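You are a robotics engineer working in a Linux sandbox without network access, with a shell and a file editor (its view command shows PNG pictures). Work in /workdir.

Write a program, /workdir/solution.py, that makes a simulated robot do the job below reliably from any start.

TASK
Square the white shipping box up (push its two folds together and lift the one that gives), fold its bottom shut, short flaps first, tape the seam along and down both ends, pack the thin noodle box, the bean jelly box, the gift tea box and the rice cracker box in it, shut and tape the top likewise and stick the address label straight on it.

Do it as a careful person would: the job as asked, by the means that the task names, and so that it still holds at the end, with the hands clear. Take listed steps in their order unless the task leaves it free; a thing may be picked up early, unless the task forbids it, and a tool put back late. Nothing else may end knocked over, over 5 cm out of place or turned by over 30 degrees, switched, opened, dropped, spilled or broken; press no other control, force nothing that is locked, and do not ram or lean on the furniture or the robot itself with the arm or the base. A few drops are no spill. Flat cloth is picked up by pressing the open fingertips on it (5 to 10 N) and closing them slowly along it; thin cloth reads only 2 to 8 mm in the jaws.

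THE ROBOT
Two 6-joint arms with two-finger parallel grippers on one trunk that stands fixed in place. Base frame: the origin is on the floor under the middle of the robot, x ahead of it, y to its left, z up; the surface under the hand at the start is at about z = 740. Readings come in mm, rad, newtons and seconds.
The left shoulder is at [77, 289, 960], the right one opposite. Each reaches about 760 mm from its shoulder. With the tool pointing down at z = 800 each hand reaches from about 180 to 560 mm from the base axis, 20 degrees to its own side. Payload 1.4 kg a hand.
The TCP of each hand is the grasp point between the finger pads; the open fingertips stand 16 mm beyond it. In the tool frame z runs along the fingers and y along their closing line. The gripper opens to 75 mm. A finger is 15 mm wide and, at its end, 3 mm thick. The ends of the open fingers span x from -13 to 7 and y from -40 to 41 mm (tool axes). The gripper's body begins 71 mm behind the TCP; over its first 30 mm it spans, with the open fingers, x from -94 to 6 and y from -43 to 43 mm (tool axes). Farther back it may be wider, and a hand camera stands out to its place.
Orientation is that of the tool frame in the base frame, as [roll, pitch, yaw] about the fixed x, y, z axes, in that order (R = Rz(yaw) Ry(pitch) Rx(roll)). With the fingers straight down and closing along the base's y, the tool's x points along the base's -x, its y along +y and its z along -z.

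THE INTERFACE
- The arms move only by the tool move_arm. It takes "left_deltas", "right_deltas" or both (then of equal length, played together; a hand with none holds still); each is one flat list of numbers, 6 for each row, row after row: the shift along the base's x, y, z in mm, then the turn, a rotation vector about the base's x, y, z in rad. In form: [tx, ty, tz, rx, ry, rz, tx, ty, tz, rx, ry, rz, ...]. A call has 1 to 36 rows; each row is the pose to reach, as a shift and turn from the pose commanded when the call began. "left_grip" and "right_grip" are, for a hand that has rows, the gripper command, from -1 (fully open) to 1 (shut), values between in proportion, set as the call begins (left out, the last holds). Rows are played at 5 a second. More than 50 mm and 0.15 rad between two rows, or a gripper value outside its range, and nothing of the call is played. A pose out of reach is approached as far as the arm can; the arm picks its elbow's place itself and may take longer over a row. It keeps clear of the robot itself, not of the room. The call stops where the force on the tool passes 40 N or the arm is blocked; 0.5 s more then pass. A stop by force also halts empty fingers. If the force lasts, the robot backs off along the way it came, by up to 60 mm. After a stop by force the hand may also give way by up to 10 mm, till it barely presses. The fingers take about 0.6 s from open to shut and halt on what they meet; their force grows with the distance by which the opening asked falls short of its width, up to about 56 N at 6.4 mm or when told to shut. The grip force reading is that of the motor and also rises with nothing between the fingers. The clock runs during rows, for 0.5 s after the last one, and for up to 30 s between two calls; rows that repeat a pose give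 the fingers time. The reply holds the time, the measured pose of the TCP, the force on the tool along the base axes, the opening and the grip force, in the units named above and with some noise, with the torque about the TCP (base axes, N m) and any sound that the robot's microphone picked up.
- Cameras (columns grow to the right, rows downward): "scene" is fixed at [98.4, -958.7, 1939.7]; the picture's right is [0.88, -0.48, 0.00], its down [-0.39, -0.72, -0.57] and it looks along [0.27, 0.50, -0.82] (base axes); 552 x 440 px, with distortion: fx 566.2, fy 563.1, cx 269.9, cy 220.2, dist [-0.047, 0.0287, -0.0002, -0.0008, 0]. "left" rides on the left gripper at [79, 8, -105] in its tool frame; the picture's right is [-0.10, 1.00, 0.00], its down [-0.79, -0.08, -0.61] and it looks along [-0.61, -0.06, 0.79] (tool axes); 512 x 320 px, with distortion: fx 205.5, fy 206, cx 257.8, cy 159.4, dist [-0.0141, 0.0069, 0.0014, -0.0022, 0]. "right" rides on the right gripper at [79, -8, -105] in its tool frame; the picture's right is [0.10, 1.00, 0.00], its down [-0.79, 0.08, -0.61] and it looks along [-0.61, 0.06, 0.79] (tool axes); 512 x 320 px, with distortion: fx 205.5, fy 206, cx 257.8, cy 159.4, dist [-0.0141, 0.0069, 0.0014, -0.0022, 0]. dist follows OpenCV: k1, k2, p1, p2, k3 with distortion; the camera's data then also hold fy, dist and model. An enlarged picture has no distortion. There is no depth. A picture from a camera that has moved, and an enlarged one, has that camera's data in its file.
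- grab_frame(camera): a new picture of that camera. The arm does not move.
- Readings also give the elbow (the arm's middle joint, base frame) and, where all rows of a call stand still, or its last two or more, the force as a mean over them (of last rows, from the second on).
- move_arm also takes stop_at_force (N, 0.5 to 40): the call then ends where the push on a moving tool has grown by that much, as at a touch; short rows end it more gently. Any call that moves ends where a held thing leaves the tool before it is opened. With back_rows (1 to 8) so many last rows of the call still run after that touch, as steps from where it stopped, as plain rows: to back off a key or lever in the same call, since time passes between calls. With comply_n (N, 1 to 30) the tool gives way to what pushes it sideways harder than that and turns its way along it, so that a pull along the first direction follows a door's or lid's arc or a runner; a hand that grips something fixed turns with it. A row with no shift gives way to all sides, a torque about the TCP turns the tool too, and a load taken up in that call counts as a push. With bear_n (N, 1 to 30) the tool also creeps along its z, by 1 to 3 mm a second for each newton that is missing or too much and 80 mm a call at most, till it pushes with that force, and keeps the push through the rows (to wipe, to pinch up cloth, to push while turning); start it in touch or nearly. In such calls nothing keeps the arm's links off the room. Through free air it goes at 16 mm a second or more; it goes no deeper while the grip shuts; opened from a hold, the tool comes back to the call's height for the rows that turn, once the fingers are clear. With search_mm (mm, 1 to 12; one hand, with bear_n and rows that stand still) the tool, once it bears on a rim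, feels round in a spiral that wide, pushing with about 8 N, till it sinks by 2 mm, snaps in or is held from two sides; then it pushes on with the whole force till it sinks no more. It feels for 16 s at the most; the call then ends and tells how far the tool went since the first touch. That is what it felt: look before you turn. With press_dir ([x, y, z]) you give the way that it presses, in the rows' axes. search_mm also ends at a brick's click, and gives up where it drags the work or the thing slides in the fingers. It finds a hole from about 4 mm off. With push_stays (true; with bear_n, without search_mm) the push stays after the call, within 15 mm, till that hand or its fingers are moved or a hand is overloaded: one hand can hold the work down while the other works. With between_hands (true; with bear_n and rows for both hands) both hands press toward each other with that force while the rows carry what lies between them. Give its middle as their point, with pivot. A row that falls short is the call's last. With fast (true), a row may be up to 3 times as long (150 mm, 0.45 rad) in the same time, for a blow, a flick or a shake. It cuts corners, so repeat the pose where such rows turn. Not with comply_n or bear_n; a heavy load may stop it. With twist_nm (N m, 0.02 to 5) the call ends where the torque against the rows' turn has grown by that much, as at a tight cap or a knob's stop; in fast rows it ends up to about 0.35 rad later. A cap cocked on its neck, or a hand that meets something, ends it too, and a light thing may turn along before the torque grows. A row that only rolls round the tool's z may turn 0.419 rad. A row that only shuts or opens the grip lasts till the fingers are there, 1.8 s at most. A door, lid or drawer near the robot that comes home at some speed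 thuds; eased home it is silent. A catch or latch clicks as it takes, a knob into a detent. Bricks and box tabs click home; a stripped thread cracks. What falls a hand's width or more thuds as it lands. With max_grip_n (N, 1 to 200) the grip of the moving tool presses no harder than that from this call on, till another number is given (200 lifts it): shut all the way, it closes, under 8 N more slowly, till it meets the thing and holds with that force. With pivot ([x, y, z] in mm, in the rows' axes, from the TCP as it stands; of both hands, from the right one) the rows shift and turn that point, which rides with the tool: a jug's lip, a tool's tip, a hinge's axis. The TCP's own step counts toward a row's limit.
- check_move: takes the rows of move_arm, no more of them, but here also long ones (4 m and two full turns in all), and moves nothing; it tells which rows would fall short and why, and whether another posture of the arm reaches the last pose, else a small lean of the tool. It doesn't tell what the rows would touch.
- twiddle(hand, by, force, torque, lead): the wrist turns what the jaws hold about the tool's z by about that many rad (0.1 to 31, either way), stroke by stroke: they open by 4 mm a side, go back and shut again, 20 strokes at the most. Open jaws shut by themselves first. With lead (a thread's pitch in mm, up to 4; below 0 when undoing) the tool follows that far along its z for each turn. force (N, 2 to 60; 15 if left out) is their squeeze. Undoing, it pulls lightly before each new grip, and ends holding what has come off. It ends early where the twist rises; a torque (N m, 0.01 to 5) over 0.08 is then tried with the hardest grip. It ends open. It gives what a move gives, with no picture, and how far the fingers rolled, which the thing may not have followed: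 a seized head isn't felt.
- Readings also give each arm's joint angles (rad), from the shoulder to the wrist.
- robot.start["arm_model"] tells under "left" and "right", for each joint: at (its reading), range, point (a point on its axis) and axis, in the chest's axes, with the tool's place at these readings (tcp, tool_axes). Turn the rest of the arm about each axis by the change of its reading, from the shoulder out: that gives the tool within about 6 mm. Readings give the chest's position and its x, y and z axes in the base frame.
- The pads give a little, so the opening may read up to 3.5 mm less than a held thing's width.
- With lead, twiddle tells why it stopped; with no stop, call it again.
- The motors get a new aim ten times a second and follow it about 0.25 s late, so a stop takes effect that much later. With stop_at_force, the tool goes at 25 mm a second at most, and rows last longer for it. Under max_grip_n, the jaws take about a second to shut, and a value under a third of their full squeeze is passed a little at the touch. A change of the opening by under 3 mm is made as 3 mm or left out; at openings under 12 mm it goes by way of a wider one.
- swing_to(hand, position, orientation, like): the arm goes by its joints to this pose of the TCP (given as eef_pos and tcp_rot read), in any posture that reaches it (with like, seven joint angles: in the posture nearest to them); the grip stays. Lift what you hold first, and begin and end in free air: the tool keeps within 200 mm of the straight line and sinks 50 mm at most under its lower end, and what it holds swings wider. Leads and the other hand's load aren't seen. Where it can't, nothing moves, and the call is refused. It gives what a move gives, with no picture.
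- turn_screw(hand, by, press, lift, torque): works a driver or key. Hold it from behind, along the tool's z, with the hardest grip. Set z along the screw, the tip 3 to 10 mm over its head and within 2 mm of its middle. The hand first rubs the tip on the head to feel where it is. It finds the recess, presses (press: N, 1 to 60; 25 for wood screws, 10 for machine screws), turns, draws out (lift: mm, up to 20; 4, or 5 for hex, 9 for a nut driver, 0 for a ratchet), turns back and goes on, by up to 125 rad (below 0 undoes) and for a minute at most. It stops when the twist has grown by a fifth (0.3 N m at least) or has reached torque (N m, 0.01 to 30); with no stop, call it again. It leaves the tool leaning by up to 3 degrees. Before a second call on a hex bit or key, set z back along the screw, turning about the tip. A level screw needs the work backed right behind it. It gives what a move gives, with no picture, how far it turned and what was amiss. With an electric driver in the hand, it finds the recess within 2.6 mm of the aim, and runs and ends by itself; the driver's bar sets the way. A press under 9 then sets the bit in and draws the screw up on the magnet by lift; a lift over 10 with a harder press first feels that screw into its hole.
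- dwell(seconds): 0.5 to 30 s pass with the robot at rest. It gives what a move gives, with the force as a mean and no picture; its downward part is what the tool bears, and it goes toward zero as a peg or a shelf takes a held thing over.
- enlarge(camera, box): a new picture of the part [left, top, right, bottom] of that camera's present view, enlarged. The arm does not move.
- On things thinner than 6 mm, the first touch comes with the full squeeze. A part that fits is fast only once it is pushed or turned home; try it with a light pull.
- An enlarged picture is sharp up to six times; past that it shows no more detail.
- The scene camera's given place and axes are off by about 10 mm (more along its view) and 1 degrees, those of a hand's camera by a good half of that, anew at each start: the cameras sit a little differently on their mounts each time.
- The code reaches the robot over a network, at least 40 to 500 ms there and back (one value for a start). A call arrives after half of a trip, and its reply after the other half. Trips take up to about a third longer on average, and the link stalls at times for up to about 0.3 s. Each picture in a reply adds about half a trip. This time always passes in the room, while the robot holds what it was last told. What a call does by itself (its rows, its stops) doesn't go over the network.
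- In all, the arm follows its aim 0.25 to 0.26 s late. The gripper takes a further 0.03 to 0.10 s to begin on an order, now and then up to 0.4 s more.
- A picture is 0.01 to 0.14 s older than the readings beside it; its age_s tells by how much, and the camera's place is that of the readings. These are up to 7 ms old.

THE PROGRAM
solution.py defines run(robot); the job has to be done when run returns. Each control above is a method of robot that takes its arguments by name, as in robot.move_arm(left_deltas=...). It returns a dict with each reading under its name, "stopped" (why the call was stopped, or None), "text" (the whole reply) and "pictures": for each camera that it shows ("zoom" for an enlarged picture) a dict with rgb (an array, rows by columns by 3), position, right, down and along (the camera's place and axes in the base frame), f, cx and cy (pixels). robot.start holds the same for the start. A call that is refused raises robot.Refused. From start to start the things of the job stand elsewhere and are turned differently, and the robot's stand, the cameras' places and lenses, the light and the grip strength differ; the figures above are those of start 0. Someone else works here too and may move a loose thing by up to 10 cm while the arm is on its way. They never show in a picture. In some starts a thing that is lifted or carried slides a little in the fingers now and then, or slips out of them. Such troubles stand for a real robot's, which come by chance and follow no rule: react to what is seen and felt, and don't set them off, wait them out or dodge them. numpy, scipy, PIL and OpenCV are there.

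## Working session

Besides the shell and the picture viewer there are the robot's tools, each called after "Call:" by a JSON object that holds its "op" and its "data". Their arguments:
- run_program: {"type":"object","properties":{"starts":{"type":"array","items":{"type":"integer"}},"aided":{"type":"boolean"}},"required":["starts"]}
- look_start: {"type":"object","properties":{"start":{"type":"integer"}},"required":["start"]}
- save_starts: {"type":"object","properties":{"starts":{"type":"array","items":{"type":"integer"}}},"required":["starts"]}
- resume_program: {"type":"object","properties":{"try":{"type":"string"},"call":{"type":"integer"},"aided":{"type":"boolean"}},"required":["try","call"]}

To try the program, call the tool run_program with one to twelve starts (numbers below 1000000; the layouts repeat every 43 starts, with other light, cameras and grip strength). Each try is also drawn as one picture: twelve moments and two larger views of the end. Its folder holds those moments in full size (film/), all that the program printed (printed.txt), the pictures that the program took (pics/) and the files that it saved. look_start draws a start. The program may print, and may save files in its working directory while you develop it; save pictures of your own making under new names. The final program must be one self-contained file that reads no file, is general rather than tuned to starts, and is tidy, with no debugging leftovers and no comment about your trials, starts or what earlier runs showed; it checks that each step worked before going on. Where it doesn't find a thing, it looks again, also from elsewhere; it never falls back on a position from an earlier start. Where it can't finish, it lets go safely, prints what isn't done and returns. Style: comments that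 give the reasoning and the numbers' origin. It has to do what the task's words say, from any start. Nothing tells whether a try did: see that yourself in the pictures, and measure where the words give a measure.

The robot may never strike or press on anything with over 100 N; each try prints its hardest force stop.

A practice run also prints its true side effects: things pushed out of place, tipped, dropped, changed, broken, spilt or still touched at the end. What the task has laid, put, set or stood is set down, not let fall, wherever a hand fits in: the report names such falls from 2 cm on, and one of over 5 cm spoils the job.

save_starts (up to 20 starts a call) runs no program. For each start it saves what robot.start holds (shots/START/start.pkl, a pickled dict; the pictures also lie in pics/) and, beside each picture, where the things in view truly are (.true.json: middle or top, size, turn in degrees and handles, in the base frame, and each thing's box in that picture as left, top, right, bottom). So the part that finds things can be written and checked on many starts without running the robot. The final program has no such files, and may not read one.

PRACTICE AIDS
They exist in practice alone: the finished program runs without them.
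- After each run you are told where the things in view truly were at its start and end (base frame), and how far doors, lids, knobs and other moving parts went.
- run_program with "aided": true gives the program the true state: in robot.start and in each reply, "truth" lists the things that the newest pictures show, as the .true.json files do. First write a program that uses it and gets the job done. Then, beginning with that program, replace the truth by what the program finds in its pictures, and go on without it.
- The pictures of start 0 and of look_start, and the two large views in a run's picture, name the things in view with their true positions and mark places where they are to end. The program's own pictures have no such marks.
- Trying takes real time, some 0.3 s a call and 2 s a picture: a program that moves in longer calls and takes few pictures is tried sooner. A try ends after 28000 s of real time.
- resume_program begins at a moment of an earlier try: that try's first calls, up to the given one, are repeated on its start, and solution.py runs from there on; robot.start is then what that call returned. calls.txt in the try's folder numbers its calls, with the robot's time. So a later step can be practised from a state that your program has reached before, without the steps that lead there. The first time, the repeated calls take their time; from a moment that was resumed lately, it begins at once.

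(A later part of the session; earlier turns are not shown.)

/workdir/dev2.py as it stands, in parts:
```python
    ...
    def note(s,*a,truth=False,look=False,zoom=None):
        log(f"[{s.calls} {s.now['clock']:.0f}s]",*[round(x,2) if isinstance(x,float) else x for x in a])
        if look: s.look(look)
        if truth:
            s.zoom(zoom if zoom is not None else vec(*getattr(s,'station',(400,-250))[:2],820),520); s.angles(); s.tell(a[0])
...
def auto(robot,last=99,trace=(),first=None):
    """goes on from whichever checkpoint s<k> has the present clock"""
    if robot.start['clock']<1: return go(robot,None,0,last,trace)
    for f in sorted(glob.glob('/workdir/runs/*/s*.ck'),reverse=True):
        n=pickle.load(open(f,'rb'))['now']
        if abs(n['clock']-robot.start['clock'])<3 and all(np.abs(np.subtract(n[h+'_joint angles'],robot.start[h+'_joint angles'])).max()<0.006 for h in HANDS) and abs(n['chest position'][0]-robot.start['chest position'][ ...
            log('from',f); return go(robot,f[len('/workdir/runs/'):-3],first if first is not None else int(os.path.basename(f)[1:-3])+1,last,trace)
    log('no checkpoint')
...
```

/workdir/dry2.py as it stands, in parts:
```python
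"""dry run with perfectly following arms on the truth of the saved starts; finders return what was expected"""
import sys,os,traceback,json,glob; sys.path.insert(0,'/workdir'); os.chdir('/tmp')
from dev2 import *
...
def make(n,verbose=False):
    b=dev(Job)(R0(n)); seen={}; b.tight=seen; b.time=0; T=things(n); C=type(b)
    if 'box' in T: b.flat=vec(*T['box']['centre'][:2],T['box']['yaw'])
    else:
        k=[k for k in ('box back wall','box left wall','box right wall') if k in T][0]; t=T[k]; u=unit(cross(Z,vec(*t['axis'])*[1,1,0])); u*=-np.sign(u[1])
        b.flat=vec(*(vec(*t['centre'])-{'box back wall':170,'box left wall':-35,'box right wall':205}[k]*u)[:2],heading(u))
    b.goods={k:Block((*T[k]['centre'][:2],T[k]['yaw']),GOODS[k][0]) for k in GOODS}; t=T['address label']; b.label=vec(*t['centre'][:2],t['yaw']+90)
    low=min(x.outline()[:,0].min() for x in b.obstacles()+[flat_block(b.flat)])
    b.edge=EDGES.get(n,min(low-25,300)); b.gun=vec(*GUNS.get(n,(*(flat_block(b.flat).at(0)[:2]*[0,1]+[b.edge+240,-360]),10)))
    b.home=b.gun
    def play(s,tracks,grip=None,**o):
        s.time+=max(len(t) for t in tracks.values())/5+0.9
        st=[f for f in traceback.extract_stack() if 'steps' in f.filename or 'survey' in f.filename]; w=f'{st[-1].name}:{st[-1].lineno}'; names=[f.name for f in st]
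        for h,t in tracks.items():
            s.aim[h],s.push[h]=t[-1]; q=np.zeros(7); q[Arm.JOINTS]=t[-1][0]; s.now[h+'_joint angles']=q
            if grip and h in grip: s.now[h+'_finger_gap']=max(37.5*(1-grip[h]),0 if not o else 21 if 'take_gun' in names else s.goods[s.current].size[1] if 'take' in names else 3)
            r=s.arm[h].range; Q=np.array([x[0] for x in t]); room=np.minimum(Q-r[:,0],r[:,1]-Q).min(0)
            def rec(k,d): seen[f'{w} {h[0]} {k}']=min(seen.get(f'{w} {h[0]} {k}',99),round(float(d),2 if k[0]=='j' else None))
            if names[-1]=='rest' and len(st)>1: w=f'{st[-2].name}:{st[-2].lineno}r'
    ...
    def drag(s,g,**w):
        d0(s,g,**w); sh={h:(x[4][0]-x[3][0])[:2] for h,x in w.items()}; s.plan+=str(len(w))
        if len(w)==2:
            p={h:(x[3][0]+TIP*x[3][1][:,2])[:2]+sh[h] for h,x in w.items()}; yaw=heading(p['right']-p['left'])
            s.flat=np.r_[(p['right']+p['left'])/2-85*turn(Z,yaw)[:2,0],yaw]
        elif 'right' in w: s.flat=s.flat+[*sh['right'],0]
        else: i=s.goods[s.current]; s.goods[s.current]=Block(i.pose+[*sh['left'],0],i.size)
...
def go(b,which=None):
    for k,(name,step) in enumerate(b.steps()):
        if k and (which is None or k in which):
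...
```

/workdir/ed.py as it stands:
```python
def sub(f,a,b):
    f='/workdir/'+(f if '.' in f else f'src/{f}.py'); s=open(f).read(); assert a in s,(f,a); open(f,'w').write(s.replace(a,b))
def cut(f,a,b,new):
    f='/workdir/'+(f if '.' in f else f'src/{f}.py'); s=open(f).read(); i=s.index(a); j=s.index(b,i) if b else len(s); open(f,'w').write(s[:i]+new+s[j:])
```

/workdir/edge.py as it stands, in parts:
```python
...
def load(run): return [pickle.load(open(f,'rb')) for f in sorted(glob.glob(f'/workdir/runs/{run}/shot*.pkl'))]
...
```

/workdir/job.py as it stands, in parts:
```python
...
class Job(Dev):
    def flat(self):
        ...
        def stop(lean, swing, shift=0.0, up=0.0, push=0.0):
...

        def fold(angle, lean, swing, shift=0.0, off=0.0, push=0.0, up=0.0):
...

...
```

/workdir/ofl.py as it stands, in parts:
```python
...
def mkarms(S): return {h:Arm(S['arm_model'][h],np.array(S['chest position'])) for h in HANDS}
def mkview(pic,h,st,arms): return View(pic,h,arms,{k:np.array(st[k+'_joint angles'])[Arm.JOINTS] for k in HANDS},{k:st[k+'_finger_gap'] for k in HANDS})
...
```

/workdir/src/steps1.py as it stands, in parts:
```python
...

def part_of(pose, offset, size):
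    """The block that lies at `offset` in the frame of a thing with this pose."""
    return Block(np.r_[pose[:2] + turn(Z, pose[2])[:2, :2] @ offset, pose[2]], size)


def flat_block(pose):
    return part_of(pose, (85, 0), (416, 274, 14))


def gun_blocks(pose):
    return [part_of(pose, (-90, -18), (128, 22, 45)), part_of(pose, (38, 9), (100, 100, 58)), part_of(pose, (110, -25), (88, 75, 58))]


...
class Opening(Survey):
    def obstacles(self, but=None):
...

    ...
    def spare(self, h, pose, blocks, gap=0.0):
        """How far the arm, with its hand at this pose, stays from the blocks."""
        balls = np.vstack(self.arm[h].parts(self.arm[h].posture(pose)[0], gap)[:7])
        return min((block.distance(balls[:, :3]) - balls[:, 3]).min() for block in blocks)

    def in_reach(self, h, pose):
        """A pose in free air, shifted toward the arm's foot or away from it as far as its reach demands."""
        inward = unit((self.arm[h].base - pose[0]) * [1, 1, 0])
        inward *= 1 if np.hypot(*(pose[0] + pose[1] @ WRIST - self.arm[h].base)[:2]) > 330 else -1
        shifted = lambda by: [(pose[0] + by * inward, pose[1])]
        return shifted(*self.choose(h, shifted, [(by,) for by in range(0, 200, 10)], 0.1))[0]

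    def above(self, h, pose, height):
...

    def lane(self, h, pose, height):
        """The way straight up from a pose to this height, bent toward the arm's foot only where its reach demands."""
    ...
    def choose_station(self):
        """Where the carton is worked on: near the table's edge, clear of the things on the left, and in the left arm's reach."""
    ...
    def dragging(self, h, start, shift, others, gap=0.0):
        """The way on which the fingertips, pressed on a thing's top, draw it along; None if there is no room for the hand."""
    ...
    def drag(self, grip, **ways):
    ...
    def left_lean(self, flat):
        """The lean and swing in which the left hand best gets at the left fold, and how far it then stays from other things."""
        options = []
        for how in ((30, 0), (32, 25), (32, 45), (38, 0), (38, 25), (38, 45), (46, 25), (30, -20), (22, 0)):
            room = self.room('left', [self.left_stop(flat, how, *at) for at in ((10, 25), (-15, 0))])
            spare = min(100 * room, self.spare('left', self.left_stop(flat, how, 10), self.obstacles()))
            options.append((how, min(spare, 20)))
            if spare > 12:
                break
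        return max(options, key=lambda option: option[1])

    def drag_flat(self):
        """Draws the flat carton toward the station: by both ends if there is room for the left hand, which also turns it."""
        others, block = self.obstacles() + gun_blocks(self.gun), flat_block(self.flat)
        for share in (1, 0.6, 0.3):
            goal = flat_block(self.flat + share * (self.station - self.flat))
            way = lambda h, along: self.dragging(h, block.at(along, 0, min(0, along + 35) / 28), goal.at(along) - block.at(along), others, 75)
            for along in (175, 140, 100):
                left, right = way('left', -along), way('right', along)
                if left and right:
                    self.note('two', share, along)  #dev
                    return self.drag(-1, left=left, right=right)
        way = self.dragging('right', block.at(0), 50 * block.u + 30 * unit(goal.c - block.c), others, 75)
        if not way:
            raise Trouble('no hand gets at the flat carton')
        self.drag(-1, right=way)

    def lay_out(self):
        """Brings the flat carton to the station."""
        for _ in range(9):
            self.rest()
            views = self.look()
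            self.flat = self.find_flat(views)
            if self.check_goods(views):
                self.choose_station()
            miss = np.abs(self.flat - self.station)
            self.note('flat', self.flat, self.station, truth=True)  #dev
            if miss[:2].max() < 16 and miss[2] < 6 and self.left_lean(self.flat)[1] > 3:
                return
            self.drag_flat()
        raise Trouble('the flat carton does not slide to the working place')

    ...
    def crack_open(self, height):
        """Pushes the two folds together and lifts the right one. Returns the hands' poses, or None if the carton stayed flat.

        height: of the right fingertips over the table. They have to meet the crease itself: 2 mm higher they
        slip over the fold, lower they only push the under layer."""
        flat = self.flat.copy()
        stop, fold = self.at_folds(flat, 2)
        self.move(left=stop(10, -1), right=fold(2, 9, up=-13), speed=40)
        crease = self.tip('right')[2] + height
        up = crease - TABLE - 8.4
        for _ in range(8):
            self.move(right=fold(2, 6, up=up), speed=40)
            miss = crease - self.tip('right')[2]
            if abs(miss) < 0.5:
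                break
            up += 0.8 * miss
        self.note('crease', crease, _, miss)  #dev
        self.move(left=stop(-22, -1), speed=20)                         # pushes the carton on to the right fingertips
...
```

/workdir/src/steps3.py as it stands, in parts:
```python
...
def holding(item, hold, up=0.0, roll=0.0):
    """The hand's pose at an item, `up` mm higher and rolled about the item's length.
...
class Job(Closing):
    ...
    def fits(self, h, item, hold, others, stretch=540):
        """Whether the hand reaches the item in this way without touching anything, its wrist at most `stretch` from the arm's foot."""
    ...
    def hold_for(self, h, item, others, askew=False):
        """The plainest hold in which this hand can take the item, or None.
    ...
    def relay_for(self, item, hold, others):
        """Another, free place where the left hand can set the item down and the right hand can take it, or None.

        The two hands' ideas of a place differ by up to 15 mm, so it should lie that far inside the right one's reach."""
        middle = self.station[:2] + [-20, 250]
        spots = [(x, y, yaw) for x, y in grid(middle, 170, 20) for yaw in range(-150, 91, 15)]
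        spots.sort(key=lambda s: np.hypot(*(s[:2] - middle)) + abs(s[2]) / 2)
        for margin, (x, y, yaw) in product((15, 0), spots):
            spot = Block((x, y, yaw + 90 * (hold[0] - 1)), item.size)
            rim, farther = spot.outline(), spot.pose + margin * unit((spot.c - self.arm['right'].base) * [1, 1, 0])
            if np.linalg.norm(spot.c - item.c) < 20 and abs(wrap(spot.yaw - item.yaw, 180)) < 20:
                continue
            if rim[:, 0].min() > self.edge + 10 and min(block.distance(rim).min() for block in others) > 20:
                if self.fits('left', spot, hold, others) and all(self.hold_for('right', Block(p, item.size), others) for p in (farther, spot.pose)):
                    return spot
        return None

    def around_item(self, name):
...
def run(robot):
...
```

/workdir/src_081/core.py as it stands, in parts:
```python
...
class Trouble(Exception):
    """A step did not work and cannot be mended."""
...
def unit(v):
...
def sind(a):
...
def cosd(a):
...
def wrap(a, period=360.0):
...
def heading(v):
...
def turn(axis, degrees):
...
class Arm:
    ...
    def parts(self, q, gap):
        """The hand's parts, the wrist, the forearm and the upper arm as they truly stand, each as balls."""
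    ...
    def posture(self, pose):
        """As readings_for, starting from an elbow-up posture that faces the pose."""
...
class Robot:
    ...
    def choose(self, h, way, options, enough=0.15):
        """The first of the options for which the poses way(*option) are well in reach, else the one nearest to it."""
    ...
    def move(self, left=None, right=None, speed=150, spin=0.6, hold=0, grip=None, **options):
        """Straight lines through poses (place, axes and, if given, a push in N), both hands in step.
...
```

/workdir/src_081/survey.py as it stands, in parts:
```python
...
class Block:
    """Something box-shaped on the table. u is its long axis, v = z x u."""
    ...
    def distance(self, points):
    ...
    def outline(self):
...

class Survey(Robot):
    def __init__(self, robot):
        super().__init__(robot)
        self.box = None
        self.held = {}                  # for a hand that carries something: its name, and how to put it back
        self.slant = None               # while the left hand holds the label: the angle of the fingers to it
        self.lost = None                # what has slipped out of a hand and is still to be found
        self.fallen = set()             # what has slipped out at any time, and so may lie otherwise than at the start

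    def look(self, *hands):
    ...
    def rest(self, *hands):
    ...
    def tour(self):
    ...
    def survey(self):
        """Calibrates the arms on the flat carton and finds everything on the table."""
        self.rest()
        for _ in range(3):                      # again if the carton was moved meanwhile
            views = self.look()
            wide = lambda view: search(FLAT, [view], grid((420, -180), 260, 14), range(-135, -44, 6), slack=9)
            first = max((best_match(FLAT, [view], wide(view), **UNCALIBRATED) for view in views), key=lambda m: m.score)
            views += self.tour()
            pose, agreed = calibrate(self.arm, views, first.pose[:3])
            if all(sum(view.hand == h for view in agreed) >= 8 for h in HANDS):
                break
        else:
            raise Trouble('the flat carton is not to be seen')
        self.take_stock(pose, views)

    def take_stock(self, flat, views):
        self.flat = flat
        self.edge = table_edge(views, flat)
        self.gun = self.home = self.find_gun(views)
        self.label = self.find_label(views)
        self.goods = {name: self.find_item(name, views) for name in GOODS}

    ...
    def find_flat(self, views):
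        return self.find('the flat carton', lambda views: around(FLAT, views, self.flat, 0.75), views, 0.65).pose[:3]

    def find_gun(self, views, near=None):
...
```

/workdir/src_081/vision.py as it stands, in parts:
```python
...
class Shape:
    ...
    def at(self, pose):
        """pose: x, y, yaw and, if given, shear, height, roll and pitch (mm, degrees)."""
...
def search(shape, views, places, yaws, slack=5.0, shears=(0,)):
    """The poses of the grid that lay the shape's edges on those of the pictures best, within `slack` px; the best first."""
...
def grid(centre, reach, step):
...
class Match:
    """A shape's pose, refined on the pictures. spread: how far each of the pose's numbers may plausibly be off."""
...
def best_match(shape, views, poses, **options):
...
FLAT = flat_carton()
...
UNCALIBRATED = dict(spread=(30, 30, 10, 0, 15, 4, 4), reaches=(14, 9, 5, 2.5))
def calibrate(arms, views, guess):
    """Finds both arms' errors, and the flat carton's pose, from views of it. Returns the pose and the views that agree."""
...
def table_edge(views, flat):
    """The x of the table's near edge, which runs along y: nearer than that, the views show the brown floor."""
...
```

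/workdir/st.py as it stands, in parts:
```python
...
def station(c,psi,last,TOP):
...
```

```bash
cd /workdir && python3 - <<'E'
from ed import *
sub('survey','''            wide = lambda view: search(FLAT, [view], grid((420, -180), 260, 14), range(-135, -44, 6), slack=9)''','''            wide = lambda view: search(FLAT, [view], grid((420, -180), 260, 14), range(-135, 45, 6), slack=9)''')
sub('survey','''            pose, agreed = calibrate(self.arm, views, first.pose[:3])
''','''            pose, agreed = calibrate(self.arm, views, first.pose[:3])
            reverse = part_of(pose, (170, 0), (0, 0, 0)).pose + [0, 0, 180]             # has the same outline, but not the same slots
            self.note('twin', agreed and [(m.hits, int(m.seen), round(m.score)) for p in (pose, reverse) for m in [Match(FLAT, agreed, p)]])  #dev
            if agreed and Match(FLAT, agreed, reverse).score > Match(FLAT, agreed, pose).score:
                pose, agreed = calibrate(self.arm, views, reverse)
''')
cut('steps1','def part_of(','def gun_blocks','')
sub('survey','class Survey(Robot):','''def part_of(pose, offset, size):
    """The block that lies at `offset` in the frame of a thing with this pose."""
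    return Block(np.r_[pose[:2] + turn(Z, pose[2])[:2, :2] @ offset, pose[2]], size)


def flat_block(pose):
    return part_of(pose, (85, 0), (416, 274, 14))


class Survey(Robot):''')
sub('survey','''        self.edge = table_edge(views, flat)
''','''        self.edge = table_edge(views, flat)
        self.free_to = flat_block(flat).outline()[:, 0].max()           # beyond this x, the instruction card may stand
''')
cut('steps1','    def drag_flat(','    def lay_out','''    def next_place(self):
        """Where the flat carton goes next: one that lies crosswise first to where it has room to turn, and then round by stages."""
        block, short = flat_block(self.flat), wrap(self.station[2] - self.flat[2])
        if abs(short) < 36:
            return flat_block(self.station)
        x = np.clip(self.free_to - 260, self.edge + 70, self.station[0])                # its corners are 249 mm from its middle
        y = max((y for y in range(-320, -200, 10) if min(thing.distance(vec(x, y, TABLE)) for thing in self.obstacles()) > 262), default=-330)
        there = block.c[0] < x + 10 and abs(block.c[1] - y) < 12
        return Block((x, y, block.yaw + there * np.sign(short) * 30), block.size)

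    def drag_flat(self):
        """Draws the flat carton on: with a hand on either side if there is room for the left one, which also turns it."""
        others, block, place = self.obstacles() + gun_blocks(self.gun), flat_block(self.flat), self.next_place()
        change = np.r_[(place.c - block.c)[:2], wrap(place.yaw - block.yaw)]
        for share, out in product((1, 0.6, 0.3), (175, 140, 100, 70)):
            goal = Block(block.pose + share * change, block.size)
            aside = wrap(-90 - (block.yaw + goal.yaw) / 2)
            aside *= abs(aside) > 30
            ways = {}
            for h in HANDS:
                along, across = SIDE[h] * out * cosd(aside), SIDE[h] * np.clip(out * sind(aside), -105, 105)
                start = block.at(along, across, min(0, along + 35) / 28)                # the upper layer slopes down to the left fold
                ways[h] = self.dragging(h, start, goal.at(along, across) - block.at(along, across), others, 75)
            if all(ways.values()):
                self.note('two', share, out, goal.pose)  #dev
                return self.drag(-1, **ways)
        way = self.dragging('right', block.at(0), 30 * unit(goal.c - block.c) - 50 * Y, others, 75)
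        if not way:
            raise Trouble('no hand gets at the flat carton')
        self.drag(-1, right=way)

''')
sub('steps1','''        for _ in range(9):
            self.rest()
            views = self.look()''','''        for _ in range(16):
            self.rest()
            views = self.look()''')
sub('steps1','miss = np.abs(self.flat - self.station)','miss = np.abs(wrap(self.flat - self.station, vec(1e6, 1e6, 360)))')
sub('steps1','miss = np.abs(wrap(self.flat - self.station, vec(1e6, 1e6, 360)))','miss = self.flat - self.station')
sub('steps1','if miss[:2].max() < 16 and miss[2] < 6 and','if np.abs(miss[:2]).max() < 16 and abs(wrap(miss[2])) < 6 and')
sub('survey',"""views, 0.65).pose[:3]
""","""views, 0.65).pose[:3]
""")
E
grep -n "left_stop\|stop(" src/steps*.py
cat > t32.py <<'E'
import warnings; warnings.simplefilter('ignore')
from ofl import *
from steps3 import *
import time
from multiprocessing import Pool
def one(run):
    n=int(run.split('start')[1]); C=[pickle.load(open(f,'rb')) for f in sorted(glob.glob(f'/workdir/runs/{run}/shot*.pkl'))[:26]]
    class R: start=globals()['start'](n%43)
    b=Job(R); V=[mkview(c,c['cam'],c['state'],b.arm) for c in C]; t=time.time(); out=[]
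    b.rest=lambda *a:None; b.look=lambda:V[:2]; b.tour=lambda:V[2:]; b.look_aside=lambda:V[2:]; b.note=lambda *a,**k:out.append(a) if a[0]=='twin' else None
    try: b.survey()
    except Trouble as e: return f'{n} {e} {out}'
    if n==26: pickle.dump({k:v for k,v in b.__dict__.items() if k not in('robot','rest','look','tour','look_aside','note')},open('/tmp/s26.ck','wb'))
    return f"{n} {time.time()-t:.0f}s {b.flat} edge {b.edge} free {b.free_to:.0f} gun {b.gun} label {b.label} {out}"
if __name__=='__main__':
    for s in Pool(2).imap(one,sys.argv[1:]): print(s,flush=True)
E
OMP_NUM_THREADS=1 OPENBLAS_NUM_THREADS=1 python3 t32.py 081_start26 081_start2{0,1,2,3,4,5,7,8,9} 081_start30
```

```text
src/steps1.py:248:    def left_stop(self, flat, how, off=0.0, up=0.0, push=0.0):
src/steps1.py:258:            room = self.room('left', [self.left_stop(flat, how, *at) for at in ((10, 25), (-15, 0))])
src/steps1.py:259:            spare = min(100 * room, self.spare('left', self.left_stop(flat, how, 10), self.obstacles()))
src/steps1.py:326:        stop, fold = (lambda *a: self.left_stop(flat, lean, *a)), (lambda *a, **k: self.right_fold(flat, how, *a, **k))
src/steps1.py:328:        self.swing(left=self.above('left', stop(10), 110), right=self.in_reach('right', over), grip={'left': 1, 'right': 1})
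src/steps1.py:329:        self.move(left=stop(10, 20), right=fold(angle, 9, up=12))
src/steps1.py:339:        self.move(left=stop(10, -1), right=fold(2, 9, up=-13), speed=40)
src/steps1.py:349:        self.move(left=stop(-22, -1), speed=20)                         # pushes the carton on to the right fingertips
src/steps1.py:351:        self.move(left=stop(0, -1, 5), right=fold(2, push=5, up=up - 1))
src/steps1.py:352:        self.move(left=stop(0, -1, 11), right=fold(5, push=11), hold=1)
src/steps1.py:356:            self.move(left=[stop(0, -1, push) for push in (22, 22, 22, 11, 11)],
src/steps1.py:361:        self.move(left=stop(0, -2, 3), right=fold(20 if before > 390 else 10, push=3), speed=60)
src/steps1.py:362:        self.move(left=[stop(8, 30), stop(8, 90)], right=[self.in_reach('right', fold(15, 25, up=up)) for up in (0, 70)], speed=50)
src/steps1.py:368:        self.move(left=stop(0, -2, 5), right=[fold(a, push=6) for a in np.linspace(angle, 82, 4)], speed=70)
src/steps1.py:369:        self.move(left=stop(0, -1, 1), right=fold(93, push=9))
src/steps1.py:370:        self.move(left=[stop(12, 15), stop(45, 90), stop(160, 170)])
src/steps1.py:393:        self.move(left=stop(10, -1), right=fold(angle, 9), speed=40)
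src/steps1.py:394:        self.move(left=stop(-3, -1), speed=20)
26 23s [ 335.4 -154.5   -4. ] edge 201.0 free 637 gun [ 523.2 -621.3   -4.7] label [497.   47.9   2. ] [('twin', [(1565, 1941, 969), (626, 1958, 26)])]
20 23s [ 383.1 -163.7  -89.8] edge 204.0 free 521 gun [ 418.4 -593.5   10.1] label [519.7  51.9  -0.2] [('twin', [(1608, 1764, 1062), (674, 1757, 135)])]
21 22s [ 461.4 -207.7 -100.7] edge 297.0 free 619 gun [ 614.4 -600.9   -1.5] label [652.2 -12.9  29.6] [('twin', [(1986, 2155, 1305), (598, 2095, -35)])]
22 22s [ 464.7 -107.9 -107.7] edge 267.0 free 633 gun [ 543.8 -511.    -6.2] label [591.9 135.5  10. ] [('twin', [(1981, 2128, 1335), (573, 2104, -65)])]
23 24s [ 403.2 -202.8  -88.3] edge 228.0 free 549 gun [ 449.9 -632.6   12.3] label [531.8  14.6   1.6] [('twin', [(1754, 1902, 1168), (728, 1833, 168)])]
24 22s [ 410.3 -220.9  -82.5] edge 216.0 free 585 gun [ 412.2 -608.7    9.7] label [567.  -47.4  18.5] [('twin', [(1855, 2060, 1201), (733, 2025, 114)])]
25 22s [324.6 -77.5 -97.3] edge 168.0 free 476 gun [ 371.5 -534.5   -3.9] label [463.9 154.4  12. ] [('twin', [(1395, 1544, 914), (612, 1536, 139)])]
27 24s [ 448.6 -233.4  -84.7] edge 264.0 free 612 gun [ 460.3 -718.3   -7.9] label [598.4 -20.5   8.6] [('twin', [(1925, 2085, 1267), (577, 2081, -56)])]
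28 23s [ 381.8 -114.3  -90.1] edge 204.0 free 519 gun [ 413.8 -542.9    9.9] label [518.8  98.   -0.2] [('twin', [(1844, 1982, 1234), (757, 1949, 162)])]
29 24s [ 322.4 -179.3  -79.1] edge 201.0 free 513 gun [ 404.6 -553.    -7.5] label [550.1  65.4   3. ] [('twin', [(1493, 1664, 960), (658, 1655, 150)])]
30 23s [ 434.  -232.2  -71.3] edge 318.0 free 658 gun [ 585.  -671.1   17.3] label [689.9  -2.3 -27.1] [('twin', [(1902, 2081, 1266), (763, 2049, 141)])]
```

```bash
cd /workdir && python3 - <<'E'
from ed import *
cut('survey','            reverse = part_of(','            if all(sum(view.hand','')
cut('survey','            wide = lambda view:','            views += self.tour()','''            wide = lambda view: [pose for yaw in range(-135, 225, 90)
                                 for pose in search(FLAT, [view], grid((420, -180), 260, 14), range(yaw, yaw + 90, 6), slack=9)]
            first = max((best_match(FLAT, [view], wide(view), **UNCALIBRATED) for view in views), key=lambda m: m.score)
''')
E
cat > t33.py <<'E'
import warnings; warnings.simplefilter('ignore')
from ofl import *
from steps3 import *
import time
from multiprocessing import Pool
def one(run):
    n=int(run.split('start')[1]); C=[pickle.load(open(f,'rb')) for f in sorted(glob.glob(f'/workdir/runs/{run}/shot*.pkl'))[:2]]
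    arms=mkarms(start(n%43)); V=[mkview(c,c['cam'],c['state'],arms) for c in C]; t=time.time(); s=f'{n} '
    for view in V:
        for yaw in range(-135,225,90):
            m=best_match(FLAT,[view],search(FLAT,[view],grid((420,-180),260,14),range(yaw,yaw+90,6),slack=9),**UNCALIBRATED); s+=f'{m.score:4.0f}({m.pose[2]:.0f}) '
        s+=' | '
    return s+f'{time.time()-t:.0f}s'
if __name__=='__main__':
    for s in Pool(2).imap(one,[r.split('/')[-1] for a in sys.argv[1:] for r in sorted(glob.glob('runs/'+a+'*'))]): print(s,flush=True)
E
OMP_NUM_THREADS=1 OPENBLAS_NUM_THREADS=1 python3 t33.py 081 080 076
```

```text
20   63(-91)   20(-36)   41(89)    4(165)  |   65(-90)    9(27)   27(91)    9(129)  | 4s
21   76(-103)   30(-5)   46(69)   26(180)  |   66(-99)   28(38)   35(79)   17(144)  | 4s
22   79(-109)   12(-4)   42(65)   22(167)  |   80(-108)   26(-16)   52(72)   11(161)  | 4s
23   77(-89)    8(4)   45(91)   13(173)  |   52(-90)   11(9)   18(77)   28(173)  | 4s
24   76(-83)    9(-17)   25(95)   20(186)  |   74(-83)    3(26)   39(96)   11(181)  | 4s
25   48(-100)   21(-36)   29(75)    2(173)  |   49(-97)    3(-3)   34(82)   17(172)  | 4s
26   12(-89)   53(-5)    4(82)   36(177)  |   22(-85)   78(-2)   15(92)   37(179)  | 4s
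27   80(-84)   10(4)   47(94)   23(186)  |   70(-84)   25(7)   12(119)   15(151)  | 4s
28   83(-86)   18(7)   45(93)   20(185)  |   66(-92)    6(8)   32(87)    3(176)  | 4s
29   49(-83)    2(-19)   24(71)   18(189)  |   49(-77)   13(9)   25(93)    1(192)  | 4s
30   72(-74)    8(-8)   41(105)   23(195)  |   61(-76)   13(15)   49(101)   19(190)  | 4s
47   76(-81)   16(9)   36(98)    8(187)  |   69(-80)   27(20)   43(99)   15(149)  | 4s
10   63(-61)   26(-32)   34(120)   18(209)  |   63(-60)   23(1)   35(126)   11(209)  | 4s
16   84(-85)   28(7)   52(95)   23(187)  |   82(-88)   25(3)   55(88)   17(180)  | 4s
18   72(-101)    8(-28)   46(76)   25(172)  |   78(-102)    9(3)   48(78)   17(181)  | 4s
43   67(-101)   15(-43)   36(75)   19(174)  |   57(-100)   23(1)    4(101)   22(155)  | 4s
44   84(-89)   19(-9)   42(90)   24(184)  |   70(-89)   17(4)   36(90)    5(179)  | 4s
47   76(-81)   14(9)   39(98)    4(187)  |   69(-80)   31(19)   46(98)   16(149)  | 4s
50   78(-70)   19(-8)   37(112)   28(203)  |   69(-69)    8(-17)   47(105)   17(197)  | 4s
52   75(-62)   16(-28)   49(122)   17(206)  |   69(-60)   15(-1)   37(121)   16(206)  | 4s
54   35(-102)   25(-37)    1(94)    5(191)  |   48(-91)   16(0)    6(112)   12(181)  | 4s
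55   76(-87)    7(-7)   43(92)   24(184)  |   75(-88)   13(16)   41(90)   11(179)  | 4s
57   83(-75)   15(8)   45(104)   10(200)  |   71(-72)   31(32)   15(79)   19(172)  | 4s
8   74(-107)   32(-9)   43(63)   12(180)  |   59(-103)   31(-10)    7(139)   33(170)  | 4s
13   64(-108)    6(-23)   42(73)    9(175)  |   55(-110)    4(30)   32(73)   25(178)  | 4s
15   77(-72)   15(-40)   40(106)   14(183)  |   84(-76)   30(15)   48(99)   19(181)  | 4s
17   84(-92)   25(-7)   43(88)   29(180)  |   65(-89)   17(-2)   58(90)   17(176)  | 4s
19   76(-85)    5(9)   49(93)   17(181)  |   81(-85)   20(7)   52(90)   16(180)  | 4s
2   47(-81)   15(-34)   32(95)   22(192)  |   45(-81)   30(28)   23(89)    4(143)  | 4s
5   16(-55)   27(-41)   14(73)   11(173)  |   62(-90)   -1(26)   41(88)   12(174)  | 4s
6   78(-83)   19(7)   40(96)   19(191)  |   81(-82)   -2(23)   27(92)    8(182)  | 4s
8   75(-107)   22(-21)   45(63)   15(182)  |   59(-103)   24(-0)   26(77)   19(187)  | 4s
```

```bash
cd /workdir && python3 - <<'E'
from ed import *
sub('steps1','''        self.move(left=stop(-22, -1), speed=20)                         # pushes the carton on to the right fingertips
''','''        self.move(left=[stop(10, hover), stop(-17, hover)], speed=20)   # pushes the carton on to the right fingertips
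''')
sub('steps1','''        crease = self.tip('right')[2] + height
''','''        hover = max(self.tip('left')[2] - TABLE + 2, 0.5)               # leaning fingers would jam if they slid on the table
        crease = self.tip('right')[2] + height
''')
sub('steps1','''        self.move(left=stop(10, -1), right=fold(angle, 9), speed=40)
        self.move(left=stop(-3, -1), speed=20)''','''        self.move(left=stop(10, 3), right=fold(angle, 9), speed=40)
        self.move(left=stop(-3, 3), speed=20)''')
sub('dry2.py','''            p={h:(x[3][0]+TIP*x[3][1][:,2])[:2]+sh[h] for h,x in w.items()}; yaw=heading(p['right']-p['left'])
            s.flat=np.r_[(p['right']+p['left'])/2-85*turn(Z,yaw)[:2,0],yaw]''','''            p0={h:(x[3][0]+TIP*x[3][1][:,2])[:2] for h,x in w.items()}; p={h:p0[h]+sh[h] for h in w}; yaw=s.flat[2]+wrap(heading(p['right']-p['left'])-heading(p0['right']-p0['left']))
            s.flat=np.r_[(p['right']+p['left'])/2-85*turn(Z,yaw)[:2,0],yaw]''')
sub('dry2.py',"    b.home=b.gun\n","""    for f in sorted(glob.glob('/workdir/runs/08[01]*/s0.ck'))+['/tmp/s26.ck']:
        if (int(f.split('_start')[1].split('/')[0])%43 if '_start' in f else 26)==n:
            d=pickle.load(open(f,'rb')); b.flat,b.edge,b.gun,b.label,b.goods=(d[k] for k in ('flat','edge','gun','label','goods'))
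    if os.environ.get('TURN'): B=flat_block(b.flat); b.flat=part_of(B.pose+[0,0,float(os.environ['TURN'])],(-85,0),(0,0,0)).pose
    b.home=b.gun; b.free_to=flat_block(b.flat).outline()[:,0].max()
""")
sub('dry2.py',"import sys,os","import warnings; warnings.simplefilter('ignore')\nimport sys,os")
sub('dry2.py',"r=go(b)","r=go(b,os.environ.get('UPTO') and range(int(os.environ['UPTO'])+1))")
E
export OMP_NUM_THREADS=1 OPENBLAS_NUM_THREADS=1; UPTO=2 python3 dry2.py 26 v 2>&1 | cut -c1-700 | grep -v crease
```

```text
   shift gun [ 523.2 -621.3   -4.7] [ 270.2 -714.3    0. ] [ 0.3  0.  -1. ] -0.9659258262890682 0
   gun lies [ 270.2 -714.3    0. ]
   flat [ 335.4 -154.5   -4. ] [ 400. -255.  -90.]
   two 1 70 [ 377.2 -280.    -4. ]
   flat [ 292.4 -274.1   -4. ] [ 400. -255.  -90.]
   two 1 175 [ 377.2 -280.   -34. ]
   flat [ 306.7 -232.5  -34. ] [ 400. -255.  -90.]
   two 1 175 [ 377.2 -280.   -64. ]
   flat [ 339.9 -203.6  -64. ] [ 400. -255.  -90.]
   two 1 175 [ 400. -340.  -90.]
   flat [ 400. -255.  -90.] [ 400. -255.  -90.]
   span 415.79490947106115 18.512577178270874
   over
26 ok 138 [ 400. -255.  -90.] [ 270.2 -714.3    0. ] 2222  (2s)
```

```bash
cd /workdir && export OMP_NUM_THREADS=1 OPENBLAS_NUM_THREADS=1; for t in 180 20 -20 160 200 ; do TURN=$t UPTO=2 python3 dry2.py 26 2>&1 | cut -c1-400; done; TURN=180 UPTO=2 python3 dry2.py 20 28 | cut -c1-400; cat > d.sh <<'E'
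#!/bin/bash
cd /workdir; export OMP_NUM_THREADS=1 OPENBLAS_NUM_THREADS=1; timeout 570 python3 dry2.py $(seq 0 15) > /tmp/m1.txt 2>&1 &
timeout 570 python3 dry2.py $(seq 16 30) > /tmp/m2.txt 2>&1; wait; cat /tmp/m1.txt /tmp/m2.txt | cut -c1-${W:-420}
E
W=330 ./d.sh
```

```text
26 ok 138 [ 400. -255.  -90.] [ 270.2 -714.3    0. ] 2222  (2s)
26 ok 153 [ 400. -255.  -90.] [ 270.2 -714.3    0. ] 22222  (2s)
26 ok 136 [ 400. -255.  -90.] [ 270.2 -714.3    0. ] 2222  (2s)
26 ok 153 [ 400. -255.  -90.] [ 270.2 -714.3    0. ] 22222  (2s)
26 ok 137 [ 400. -255.  -90.] [ 270.2 -714.3    0. ] 2222  (2s)
0 ok 1218 [ 400. -245.  -90.] [ 291.8 -702.9    3. ] 2hn pn pj pt hc pc   (9s)
1 ok 1278 [ 400. -235.  -90.] [ 312.6 -690.     6. ] 2hn pn hj pj ht pt hc pc   (9s)
2 ok 1266 [ 400. -235.  -90.] [ 312.6 -689.9    6. ] 2hn pn hj pj ht pt hc pc   (9s)
3 ok 1238 [ 400. -235.  -90.] [ 312.5 -690.1    6. ] 2hn pn pj ht pt hc pc   (8s)
4 ok 1215 [ 426. -285.  -90.] [ 309.2 -744.2    3. ] 2hn pn hj pj pt pc  lay_label:345 l ARM 59 (9s)
5 ok 1295 [ 400. -255.  -90.] [ 297.8 -716.5    3. ] 2pj ht pt hc pc tn hn pn  let_go:171 l noodle -8; let_go:175 l noodle 1 (9s)
6 ok 1275 [ 400. -235.  -90.] [ 312.4 -689.9    6. ] 2hn pn hj pj ht pt hc pc   (9s)
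7 ok 1215 [ 405. -275.  -90.] [ 303.5 -730.2    3. ] 2pj hn pn ht pt pc  shift_gun:220 r j3 0.0; lay_label:342 r ARM 58; lay_label:345 l ARM 54; lay_label:346 l ARM 60 (11s)
8 ok 1191 [ 400. -255.  -90.] [ 270.2 -714.3    0. ] 2pj hn pn pt pc   (10s)
9 ok 1254 [ 400. -265.  -90.] [ 297.7 -716.3    3. ] 2hn pn pj ht pt hc pc  bring:160 l plate -9; bring:161 l plate -12; put:165 l plate -2; hand_on:182 l plate -16; lay_label:345 l ARM 58 (9s)
10 ok 1244 [ 400. -255.  -90.] [ 270.1 -714.2    0. ] 2hn pn pj ht pt hc pc   (8s)
11 ok 1223 [ 400. -275.  -90.] [ 248.5 -724.6   -3. ] 2hn pn pj pt hc pc  lay_label:341 r ARM 60; lay_label:342 r ARM 55; lay_label:345 l ARM 52; lay_label:346 l ARM 58 (8s)
12 ok 1236 [ 400. -235.  -90.] [ 312.5 -690.     6. ] 2hn pn pj ht pt hc pc   (8s)
13 ok 1254 [ 400. -255.  -90.] [ 270.4 -714.2    0. ] 2hn pn hj pj pt hc pc   (9s)
14 ok 1244 [ 432. -265.  -90.] [ 332.2 -730.4    6. ] 2hn pn pj ht pt hc pc   (9s)
15 ok 1275 [ 400. -235.  -90.] [ 312.5 -690.2    6. ] 2hn pn hj pj ht pt hc pc   (8s)
16 ok 1280 [ 438. -235.  -90.] [ 319.  -703.7    6. ] 2hn pn hj pj ht pt hc pc   (9s)
17 ok 1241 [ 413. -235.  -90.] [ 312.5 -690.     6. ] 2pj hn pn ht pt hc pc   (10s)
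18 ok 1272 [ 400. -235.  -90.] [ 312.5 -690.     6. ] 2hn pn hj pj ht pt hc pc   (9s)
19 ok 1314 [ 411.9 -235.   -90. ] [ 312.6 -690.1    6. ] 2hn pn ht pt hc pc tj hj pj  let_go:171 l jelly -7.31; let_go:175 l jelly 2.77; let_go:176 l jelly 2.68 (9s)
20 ok 1239 [ 400. -245.  -90.] [ 291.6 -702.7    3. ] 2pj ht pt hc hn pn pc   (9s)
21 ok 1243 [ 432. -235.  -90.] [ 312.5 -690.1    6. ] 2pt hn pn hj pj hc pc   (15s)
22 ok 1247 [ 402. -235.  -90.] [ 312.6 -690.1    6. ] 2hn pn hj pj pt hc pc   (9s)
23 ok 1245 [ 400. -235.  -90.] [ 312.7 -690.1    6. ] 2hn pn hj pj pt hc pc  tumble:420 l feeder 0 (10s)
24 ok 1228 [ 420. -275.  -90.] [ 248.4 -724.7   -3. ] 2hn pn pj pt hc pc  tumble:420 l feeder 1 (12s)
25 ok 1240 [ 400. -235.  -90.] [ 312.3 -690.     6. ] 2hn pn pj ht pt hc pc   (8s)
26 ok 1271 [ 400. -255.  -90.] [ 270.2 -714.3    0. ] 2222hn pn pj ht pt pc  bring:160 l box -6 (10s)
27 ok 1286 [ 420. -275.  -90.] [ 303.4 -730.1    3. ] 2hn pn pt hc pc dj 1hj pj   (9s)
28 ok 1267 [ 400. -235.  -90.] [ 312.6 -690.     6. ] 2hn pn ht hj pj pt hc pc   (9s)
29 ok 1272 [ 400. -235.  -90.] [ 312.3 -690.1    6. ] 2hn pn hj pj ht pt hc pc   (9s)
30 ok 1324 [ 453. -265.  -90.] [ 332.  -730.7    6. ] 2hj pj ht pt hc pc tn hn pn  let_go:171 l noodle -8; let_go:175 l noodle 2 (9s)Traceback (most recent call last):
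  File "/workdir/dry2.py", line 100, in <module>
    b=make(n,'v' in sys.argv); t=time.time(); r=go(b,os.environ.get('UPTO') and range(int(os.environ['UPTO'])+1))
                                                ~~^^^^^^^^^^^^^^^^^^^^^^^^^^^^^^^^^^^^^^^^^^^^^^^^^^^^^^^^^^^^^^^
  File "/workdir/dry2.py", line 95, in go
    try: step()
         ~~~~^^
  File "/workdir/src/steps1.py", line 383, in square
    self.lay_out()
    ~~~~~~~~~~~~^^
  File "/workdir/src/steps1.py", line 308, in lay_out
    self.drag_flat()
    ~~~~~~~~~~~~~~^^
  File "/workdir/src/steps1.py", line 291, in drag_flat
    way = self.dragging('right', block.at(0), 30 * unit(goal.c - block.c) - 50 * Y, others, 75)
  File "/workdir/src/steps1.py", line 239, in dragging
    if self.room(h, way, gap) > 0.08 and min(self.spare(h, at(p), others, gap) for p in (start, (start + end) / 2, end)) > 5:
       ~~~~~~~~~^^^^^^^^^^^^^
  File "/workdir/src/core.py", line 326, in room
    least = min(least, room, arm.off_plate(q, gap) / 50)
                             ~~~~~~~~~~~~~^^^^^^^^
  File "/workdir/src/core.py", line 188, in off_plate
    x, y, z, radius = np.vstack(self.parts(q, gap)[:7]).T
                                ~~~~~~~~~~^^^^^^^^
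  File "/workdir/src/core.py", line 181, in parts
    links = [beads(wrist + 25 * out, wrist + 52 * out, 32) + beads(wrist + 45 * out, points[3], 35),
             ~~~~~^^^^^^^^^^^^^^^^^^^^^^^^^^^^^^^^^^^^^^^^
  File "/workdir/src/core.py", line 95, in beads
    n = max(1, int(np.linalg.norm(np.subtract(b, a)) / step))
               ~~~^^^^^^^^^^^^^^^^^^^^^^^^^^^^^^^^^^^^^^^^^^
ValueError: cannot convert float NaN to integer
```

```bash
cd /workdir && export OMP_NUM_THREADS=1 OPENBLAS_NUM_THREADS=1; sed -n '157,183p' src/steps3.py; for n in 9 26; do python3 dry2.py $n v 2>&1 | grep -E "hand_on|put_in" | sed 's/np.float64//g' | cut -c1-150; done;  TURN=180 UPTO=2 python3 dry2.py 20 v 2>&1 | head -12 | cut -c1-150
```

```text
    def bring(self, h, item, hold):
        self.move(**{h: self.lane(h, self.goal(h), max(CLEAR[h], self.goal(h)[0][2] - TABLE))})
        lane = self.lane(h, holding(item, hold, 60), CLEAR[h])
        self.swing(**{h: lane[-1]})
        self.move(**{h: lane[-2::-1]})
        self.put(h, item, hold)

    def put(self, h, item, hold, roll=0.0):
        self.move(**{h: holding(item, hold, 25, roll)}, speed=100)
        self.settle(**{h: holding(item, hold, 25, roll)})
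        self.let_go(h, item, hold, roll)

    def let_go(self, h, item, hold, roll=0.0):
        at = lambda up: holding(item, hold, up, roll)
        self.move(**{h: at(1)}, speed=40)
        if self.gap(h) < item.size[1] - 8:
            raise Trouble('the ' + self.held[h][0] + ' is no longer in the hand')
        self.goods[self.held.pop(h)[0]] = item
        self.grip(h, jaws(width_in(item, hold) + 9), max_grip_n=200)
        self.move(**{h: at(45)}, speed=70)

    def hand_on(self, name, hold, spot):
        """The left hand, which does not reach the carton, sets the item down for the right one."""
        if self.take('left', name, hold):
            self.bring('left', spot, hold)
        self.move(left=self.above('left', self.goal('left'), 150))
        self.rest('left')
   hand_on thin noodle box (1, (12.0), (-0.0), (-0.0), (0.0)) [320.  85.  75.]
   put_in thin noodle box (1, (0.0), (-0.0), (-0.0), (0.0))
   put_in bean jelly box (-1, (0.0), (-0.0), (0.0), (0.0))
   hand_on gift tea box (-1, (0.0), (-0.0), (0.0), (0.0)) [ 380.  -15. -180.]
   put_in gift tea box (-1, (0.0), (-0.0), (0.0), (0.0))
   hand_on rice cracker box (-1, (0.0), (-0.0), (0.0), (0.0)) [ 380.  -15. -180.]
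   put_in rice cracker box (-1, (0.0), (-0.0), (0.0), (0.0))
9 ok 1254 [ 400. -265.  -90.] [ 297.7 -716.3    3. ] 2hn pn pj ht pt hc pc  bring:160 l plate -9; bring:161 l plate -12; put:165 l plate -2; hand_on:1
   hand_on thin noodle box (1, (0.0), (-0.0), (-0.0), (0.0)) [240. -85. -90.]
   put_in thin noodle box (-1, (0.0), (0.0), (-0.0), (0.0))
   put_in bean jelly box (-1, (0.0), (-0.0), (0.0), (-12.0))
   hand_on gift tea box (-1, (12.0), (-7.0), (0.0), (0.0)) [ 360.   -5. -180.]
   put_in gift tea box (-1, (0.0), (-0.0), (0.0), (0.0))
   put_in rice cracker box (-1, (0.0), (-0.0), (0.0), (0.0))
   shift gun [ 418.4 -593.5   10.1] [ 291.6 -702.7    3. ] [ 0.  0. -1.] -1.0 0
   gun lies [ 291.6 -702.7    3. ]
   flat [ 383.6 -333.6   90.2] [ 400. -245.  -90.]
   two 1 175 [ 274.  -210.    90.2]
   flat [ 274.3 -295.    90.2] [ 400. -245.  -90.]
Traceback (most recent call last):
  File "/workdir/dry2.py", line 100, in <module>
    b=make(n,'v' in sys.argv); t=time.time(); r=go(b,os.environ.get('UPTO') and range(int(os.environ['UPTO'])+1))
                                                ~~^^^^^^^^^^^^^^^^^^^^^^^^^^^^^^^^^^^^^^^^^^^^^^^^^^^^^^^^^^^^^^^
  File "/workdir/dry2.py", line 95, in go
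    try: step()
         ~~~~^^
```

```bash
cd /workdir && export OMP_NUM_THREADS=1 OPENBLAS_NUM_THREADS=1; grep -a "hand_on" runs/080_start52/log.txt | sed 's/np.float64//g' | cut -c1-150; cat > t34.py <<'E'
from dry2 import *
b=make(9); b.choose_station(); b.box=Block(b.station,OPEN.size); name='thin noodle box'; item=b.goods[name]; others=b.around_item(name)
hold=b.hold_for('left',item,others); spot=b.relay_for(item,hold,others); print(item.pose,spot.pose,hold)
arm=b.arm['left']
for p in [holding(spot,hold,0),holding(spot,hold,25),holding(spot,hold,60)]+b.lane('left',holding(spot,hold,60),130):
    q,r=arm.posture(p); print(p[0],np.degrees(q),round(r,2),[round((np.maximum.reduce([P[:,0]-170,np.abs(P[:,1])-440,P[:,2]-890])-P[:,3]).min()) for P in arm.parts(q,48)])
E
python3 t34.py
```

```text
[348 705s] hand_on thin noodle box (1, (12.0), (-0.0), (0.0)) [320.  85. -75.]
[395 787s] hand_on thin noodle box (-1, (0.0), (-0.0), (0.0)) [ 320.   85. -255.]
[473 894s] hand_on gift tea box (-1, (0.0), (-0.0), (0.0)) [ 380.  -15. -180.]
[522 966s] hand_on rice cracker box (-1, (0.0), (-0.0), (0.0)) [ 380.  -15. -180.]
[550.1 170.1  29.4] [320.  85.  75.] (1, np.float64(12.0), np.float64(-0.0), np.float64(-0.0), np.float64(0.0))
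[319.1  81.8 763.7] [ 38.8  31.7 115.5  37.3 101.  114.3] 0.06 [97, 168, 105, 122, 104, 121, 104, 28]
[319.1  81.8 788.7] [ 38.8  28.  114.2  42.3 101.  114.3] 0.06 [97, 168, 105, 122, 104, 121, 118, 28]
[319.1  81.8 823.7] [ 38.8  23.6 111.4  49.5 101.  114.3] 0.06 [97, 168, 105, 122, 104, 130, 141, 28]
[204.5 178.5 835.2] [ 37.8  -8.4 145.8  47.1 101.1 113.2] 0.08 [-11, 53, 11, 28, 28, 78, 153, 28]
[204.5 178.5 846.8] [ 37.8 -10.2 144.1  50.5 101.1 113.2] 0.08 [-10, 53, 23, 40, 40, 90, 164, 28]
[196.8 184.9 858.4] [ 37.6 -14.2 144.2  54.5 101.1 113.1] 0.09 [-12, 46, 34, 51, 51, 101, 176, 28]
[196.8 184.9 870. ] [ 37.6 -15.6 142.2  57.8 101.1 113.1] 0.09 [-9, 46, 46, 63, 63, 113, 188, 28]
```

```bash
cd /workdir && export OMP_NUM_THREADS=1 OPENBLAS_NUM_THREADS=1; python3 - <<'E'
from ed import *
sub('steps1','''        shifted = lambda by: [(pose[0] + by * inward, pose[1])]
        return shifted(*self.choose(h, shifted, [(by,) for by in range(0, 200, 10)], 0.1))[0]
''','''        options = []
        for by in range(0, 200, 10):
            shifted = pose[0] + by * inward, pose[1]
            room = min(self.room(h, [shifted]), 0.1)
            options.append((room - by / 2000, shifted))                 # a shift that gains next to nothing is not made
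            if room == 0.1:
                break
        return max(options, key=lambda option: option[0])[1]
''')
sub('steps1','''        """How far the arm, with its hand at this pose, stays from the blocks."""
        balls = np.vstack(self.arm[h].parts(self.arm[h].posture(pose)[0], gap)[:7])
''','''        """How far the arm stays from the blocks with its hand at this pose, or swinging from one pose to another."""
        ends = [self.arm[h].posture(end)[0] for end in (pose if isinstance(pose, list) else [pose])]
        balls = np.vstack([part for q in np.linspace(ends[0], ends[-1], 8 * len(ends) - 7) for part in self.arm[h].parts(q, gap)[:7]])
''')
sub('steps3','''                if self.fits('left', spot, hold, others) and all(self.hold_for('right', Block(p, item.size), others) for p in (farther, spot.pose)):
                    return spot
''','''                if (self.fits('left', spot, hold, others) and all(self.hold_for('right', Block(p, item.size), others) for p in (farther, spot.pose))
                        and self.spare('left', [self.above('left', holding(end, hold), CLEAR['left']) for end in (item, spot)], others, 64) > 8):
                    return spot
''')
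sub('steps1',"30 * unit(goal.c - block.c) - 50 * Y","np.clip(goal.c - block.c, -25, 25) - 50 * Y")
E
TURN=180 UPTO=2 python3 dry2.py 20 v 2>&1 | head -12 | cut -c1-150;  W=250 ./d.sh | sed 's/\[.*\]//'
```

```text
   shift gun [ 418.4 -593.5   10.1] [ 291.6 -702.7    3. ] [ 0.  0. -1.] -1.0 0
   gun lies [ 291.6 -702.7    3. ]
   flat [ 383.6 -333.6   90.2] [ 400. -245.  -90.]
   two 1 175 [ 274.  -210.    90.2]
   flat [ 274.3 -295.    90.2] [ 400. -245.  -90.]
   flat [ 274.3 -345.    90.2] [ 400. -245.  -90.]
   two 1 175 [ 274.  -210.    90.2]
   flat [ 274.3 -295.    90.2] [ 400. -245.  -90.]
   flat [ 274.3 -345.    90.2] [ 400. -245.  -90.]
   two 1 175 [ 274.  -210.    90.2]
   flat [ 274.3 -295.    90.2] [ 400. -245.  -90.]
   flat [ 274.3 -345.    90.2] [ 400. -245.  -90.]
0 ok 1218  2hn pn pj pt hc pc   (10s)
1 ok 1279  2hn pn hj pj ht pt hc pc   (9s)
2 ok 1266  2hn pn hj pj ht pt hc pc   (10s)
3 ok 1239  2hn pn pj ht pt hc pc   (9s)
4 ok 1215  2hn pn hj pj pt pc  lay_label:346 l ARM 59 (10s)
5 ok 1295  2pj ht pt hc pc tn hn pn  let_go:172 l noodle -8; let_go:176 l noodle 1 (9s)
6 ok 1276  2hn pn hj pj ht pt hc pc   (9s)
7 ok 1215  2pj hn pn ht pt pc  shift_gun:227 r j3 0.0; lay_label:343 r ARM 58; lay_label:346 l ARM 54; lay_label:347 l ARM 60 (11s)
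8 ok 1191  2pj hn pn pt pc   (11s)
9 ok 1252  2hn pn pj ht pt hc pc  lay_label:346 l ARM 58 (10s)
10 ok 1244  2hn pn pj ht pt hc pc   (9s)
11 ok 1223  2hn pn pj pt hc pc  lay_label:342 r ARM 60; lay_label:343 r ARM 55; lay_label:346 l ARM 52; lay_label:347 l ARM 58 (9s)
12 ok 1236  2hn pn pj ht pt hc pc   (9s)
13 ok 1254  2hn pn hj pj pt hc pc   (10s)
14 ok 1243  2hn pn pj ht pt hc pc   (10s)
15 ok 1275  2hn pn hj pj ht pt hc pc   (9s)
16 ok 1280  2hn pn hj pj ht pt hc pc   (10s)
17 ok 1241  2pj hn pn ht pt hc pc   (10s)
18 ok 1272  2hn pn hj pj ht pt hc pc   (9s)
19 ok 1314  2hn pn ht pt hc pc tj hj pj  let_go:172 l jelly -7.31; let_go:176 l jelly 2.77; let_go:177 l jelly 2.68 (10s)
20 ok 1239  2pj ht pt hc hn pn pc   (9s)
21 ok 1243  2pt hn pn hj pj hc pc   (15s)
22 ok 1248  2hn pn hj pj pt hc pc   (9s)
23 ok 1245  2hn pn hj pj pt hc pc  tumble:427 l feeder 0 (10s)
24 ok 1228  2hn pn pj pt hc pc  tumble:427 l feeder 1 (12s)
25 ok 1240  2hn pn pj ht pt hc pc   (9s)
26 ok 1272  2222pj hn pn ht pt pc   (11s)
27 ok 1286  2hn pn pt hc pc dj 1hj pj   (10s)
28 ok 1267  2hn pn ht hj pj pt hc pc   (9s)
29 ok 1273  2hn pn hj pj ht pt hc pc   (10s)
30 ok 1324  2hj pj ht pt hc pc tn hn pn  let_go:172 l noodle -8; let_go:176 l noodle 2 (11s)
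```

```bash
cd /workdir && export OMP_NUM_THREADS=1 OPENBLAS_NUM_THREADS=1; python3 - <<'E'
from ed import *
sub('steps1',"x = np.clip(self.free_to - 260, self.edge + 70, self.station[0])                # its corners are 249 mm from its middle","x = np.clip(self.free_to - 260, max(self.edge + 70, 340), self.station[0])      # its corners are 249 mm from its middle")
E
for t in 180 140; do TURN=$t UPTO=2 python3 dry2.py 20 28 2>&1 | cut -c1-250; done; cat > solution.py <<'E'
import sys; sys.path.insert(0,'/workdir')
from dev2 import *
def run(robot): auto(robot,2)
E
```

```text
20 ok 179 [ 400. -245.  -90.] [ 291.6 -702.7    3. ] 2222222  (2s)
28 ok 176 [ 400. -235.  -90.] [ 312.6 -690.     6. ] 2222222  (2s)
20 ok 164 [ 400. -245.  -90.] [ 291.6 -702.7    3. ] 222222  (2s)
28 ok 161 [ 400. -235.  -90.] [ 312.6 -690.     6. ] 222222  (1s)
```

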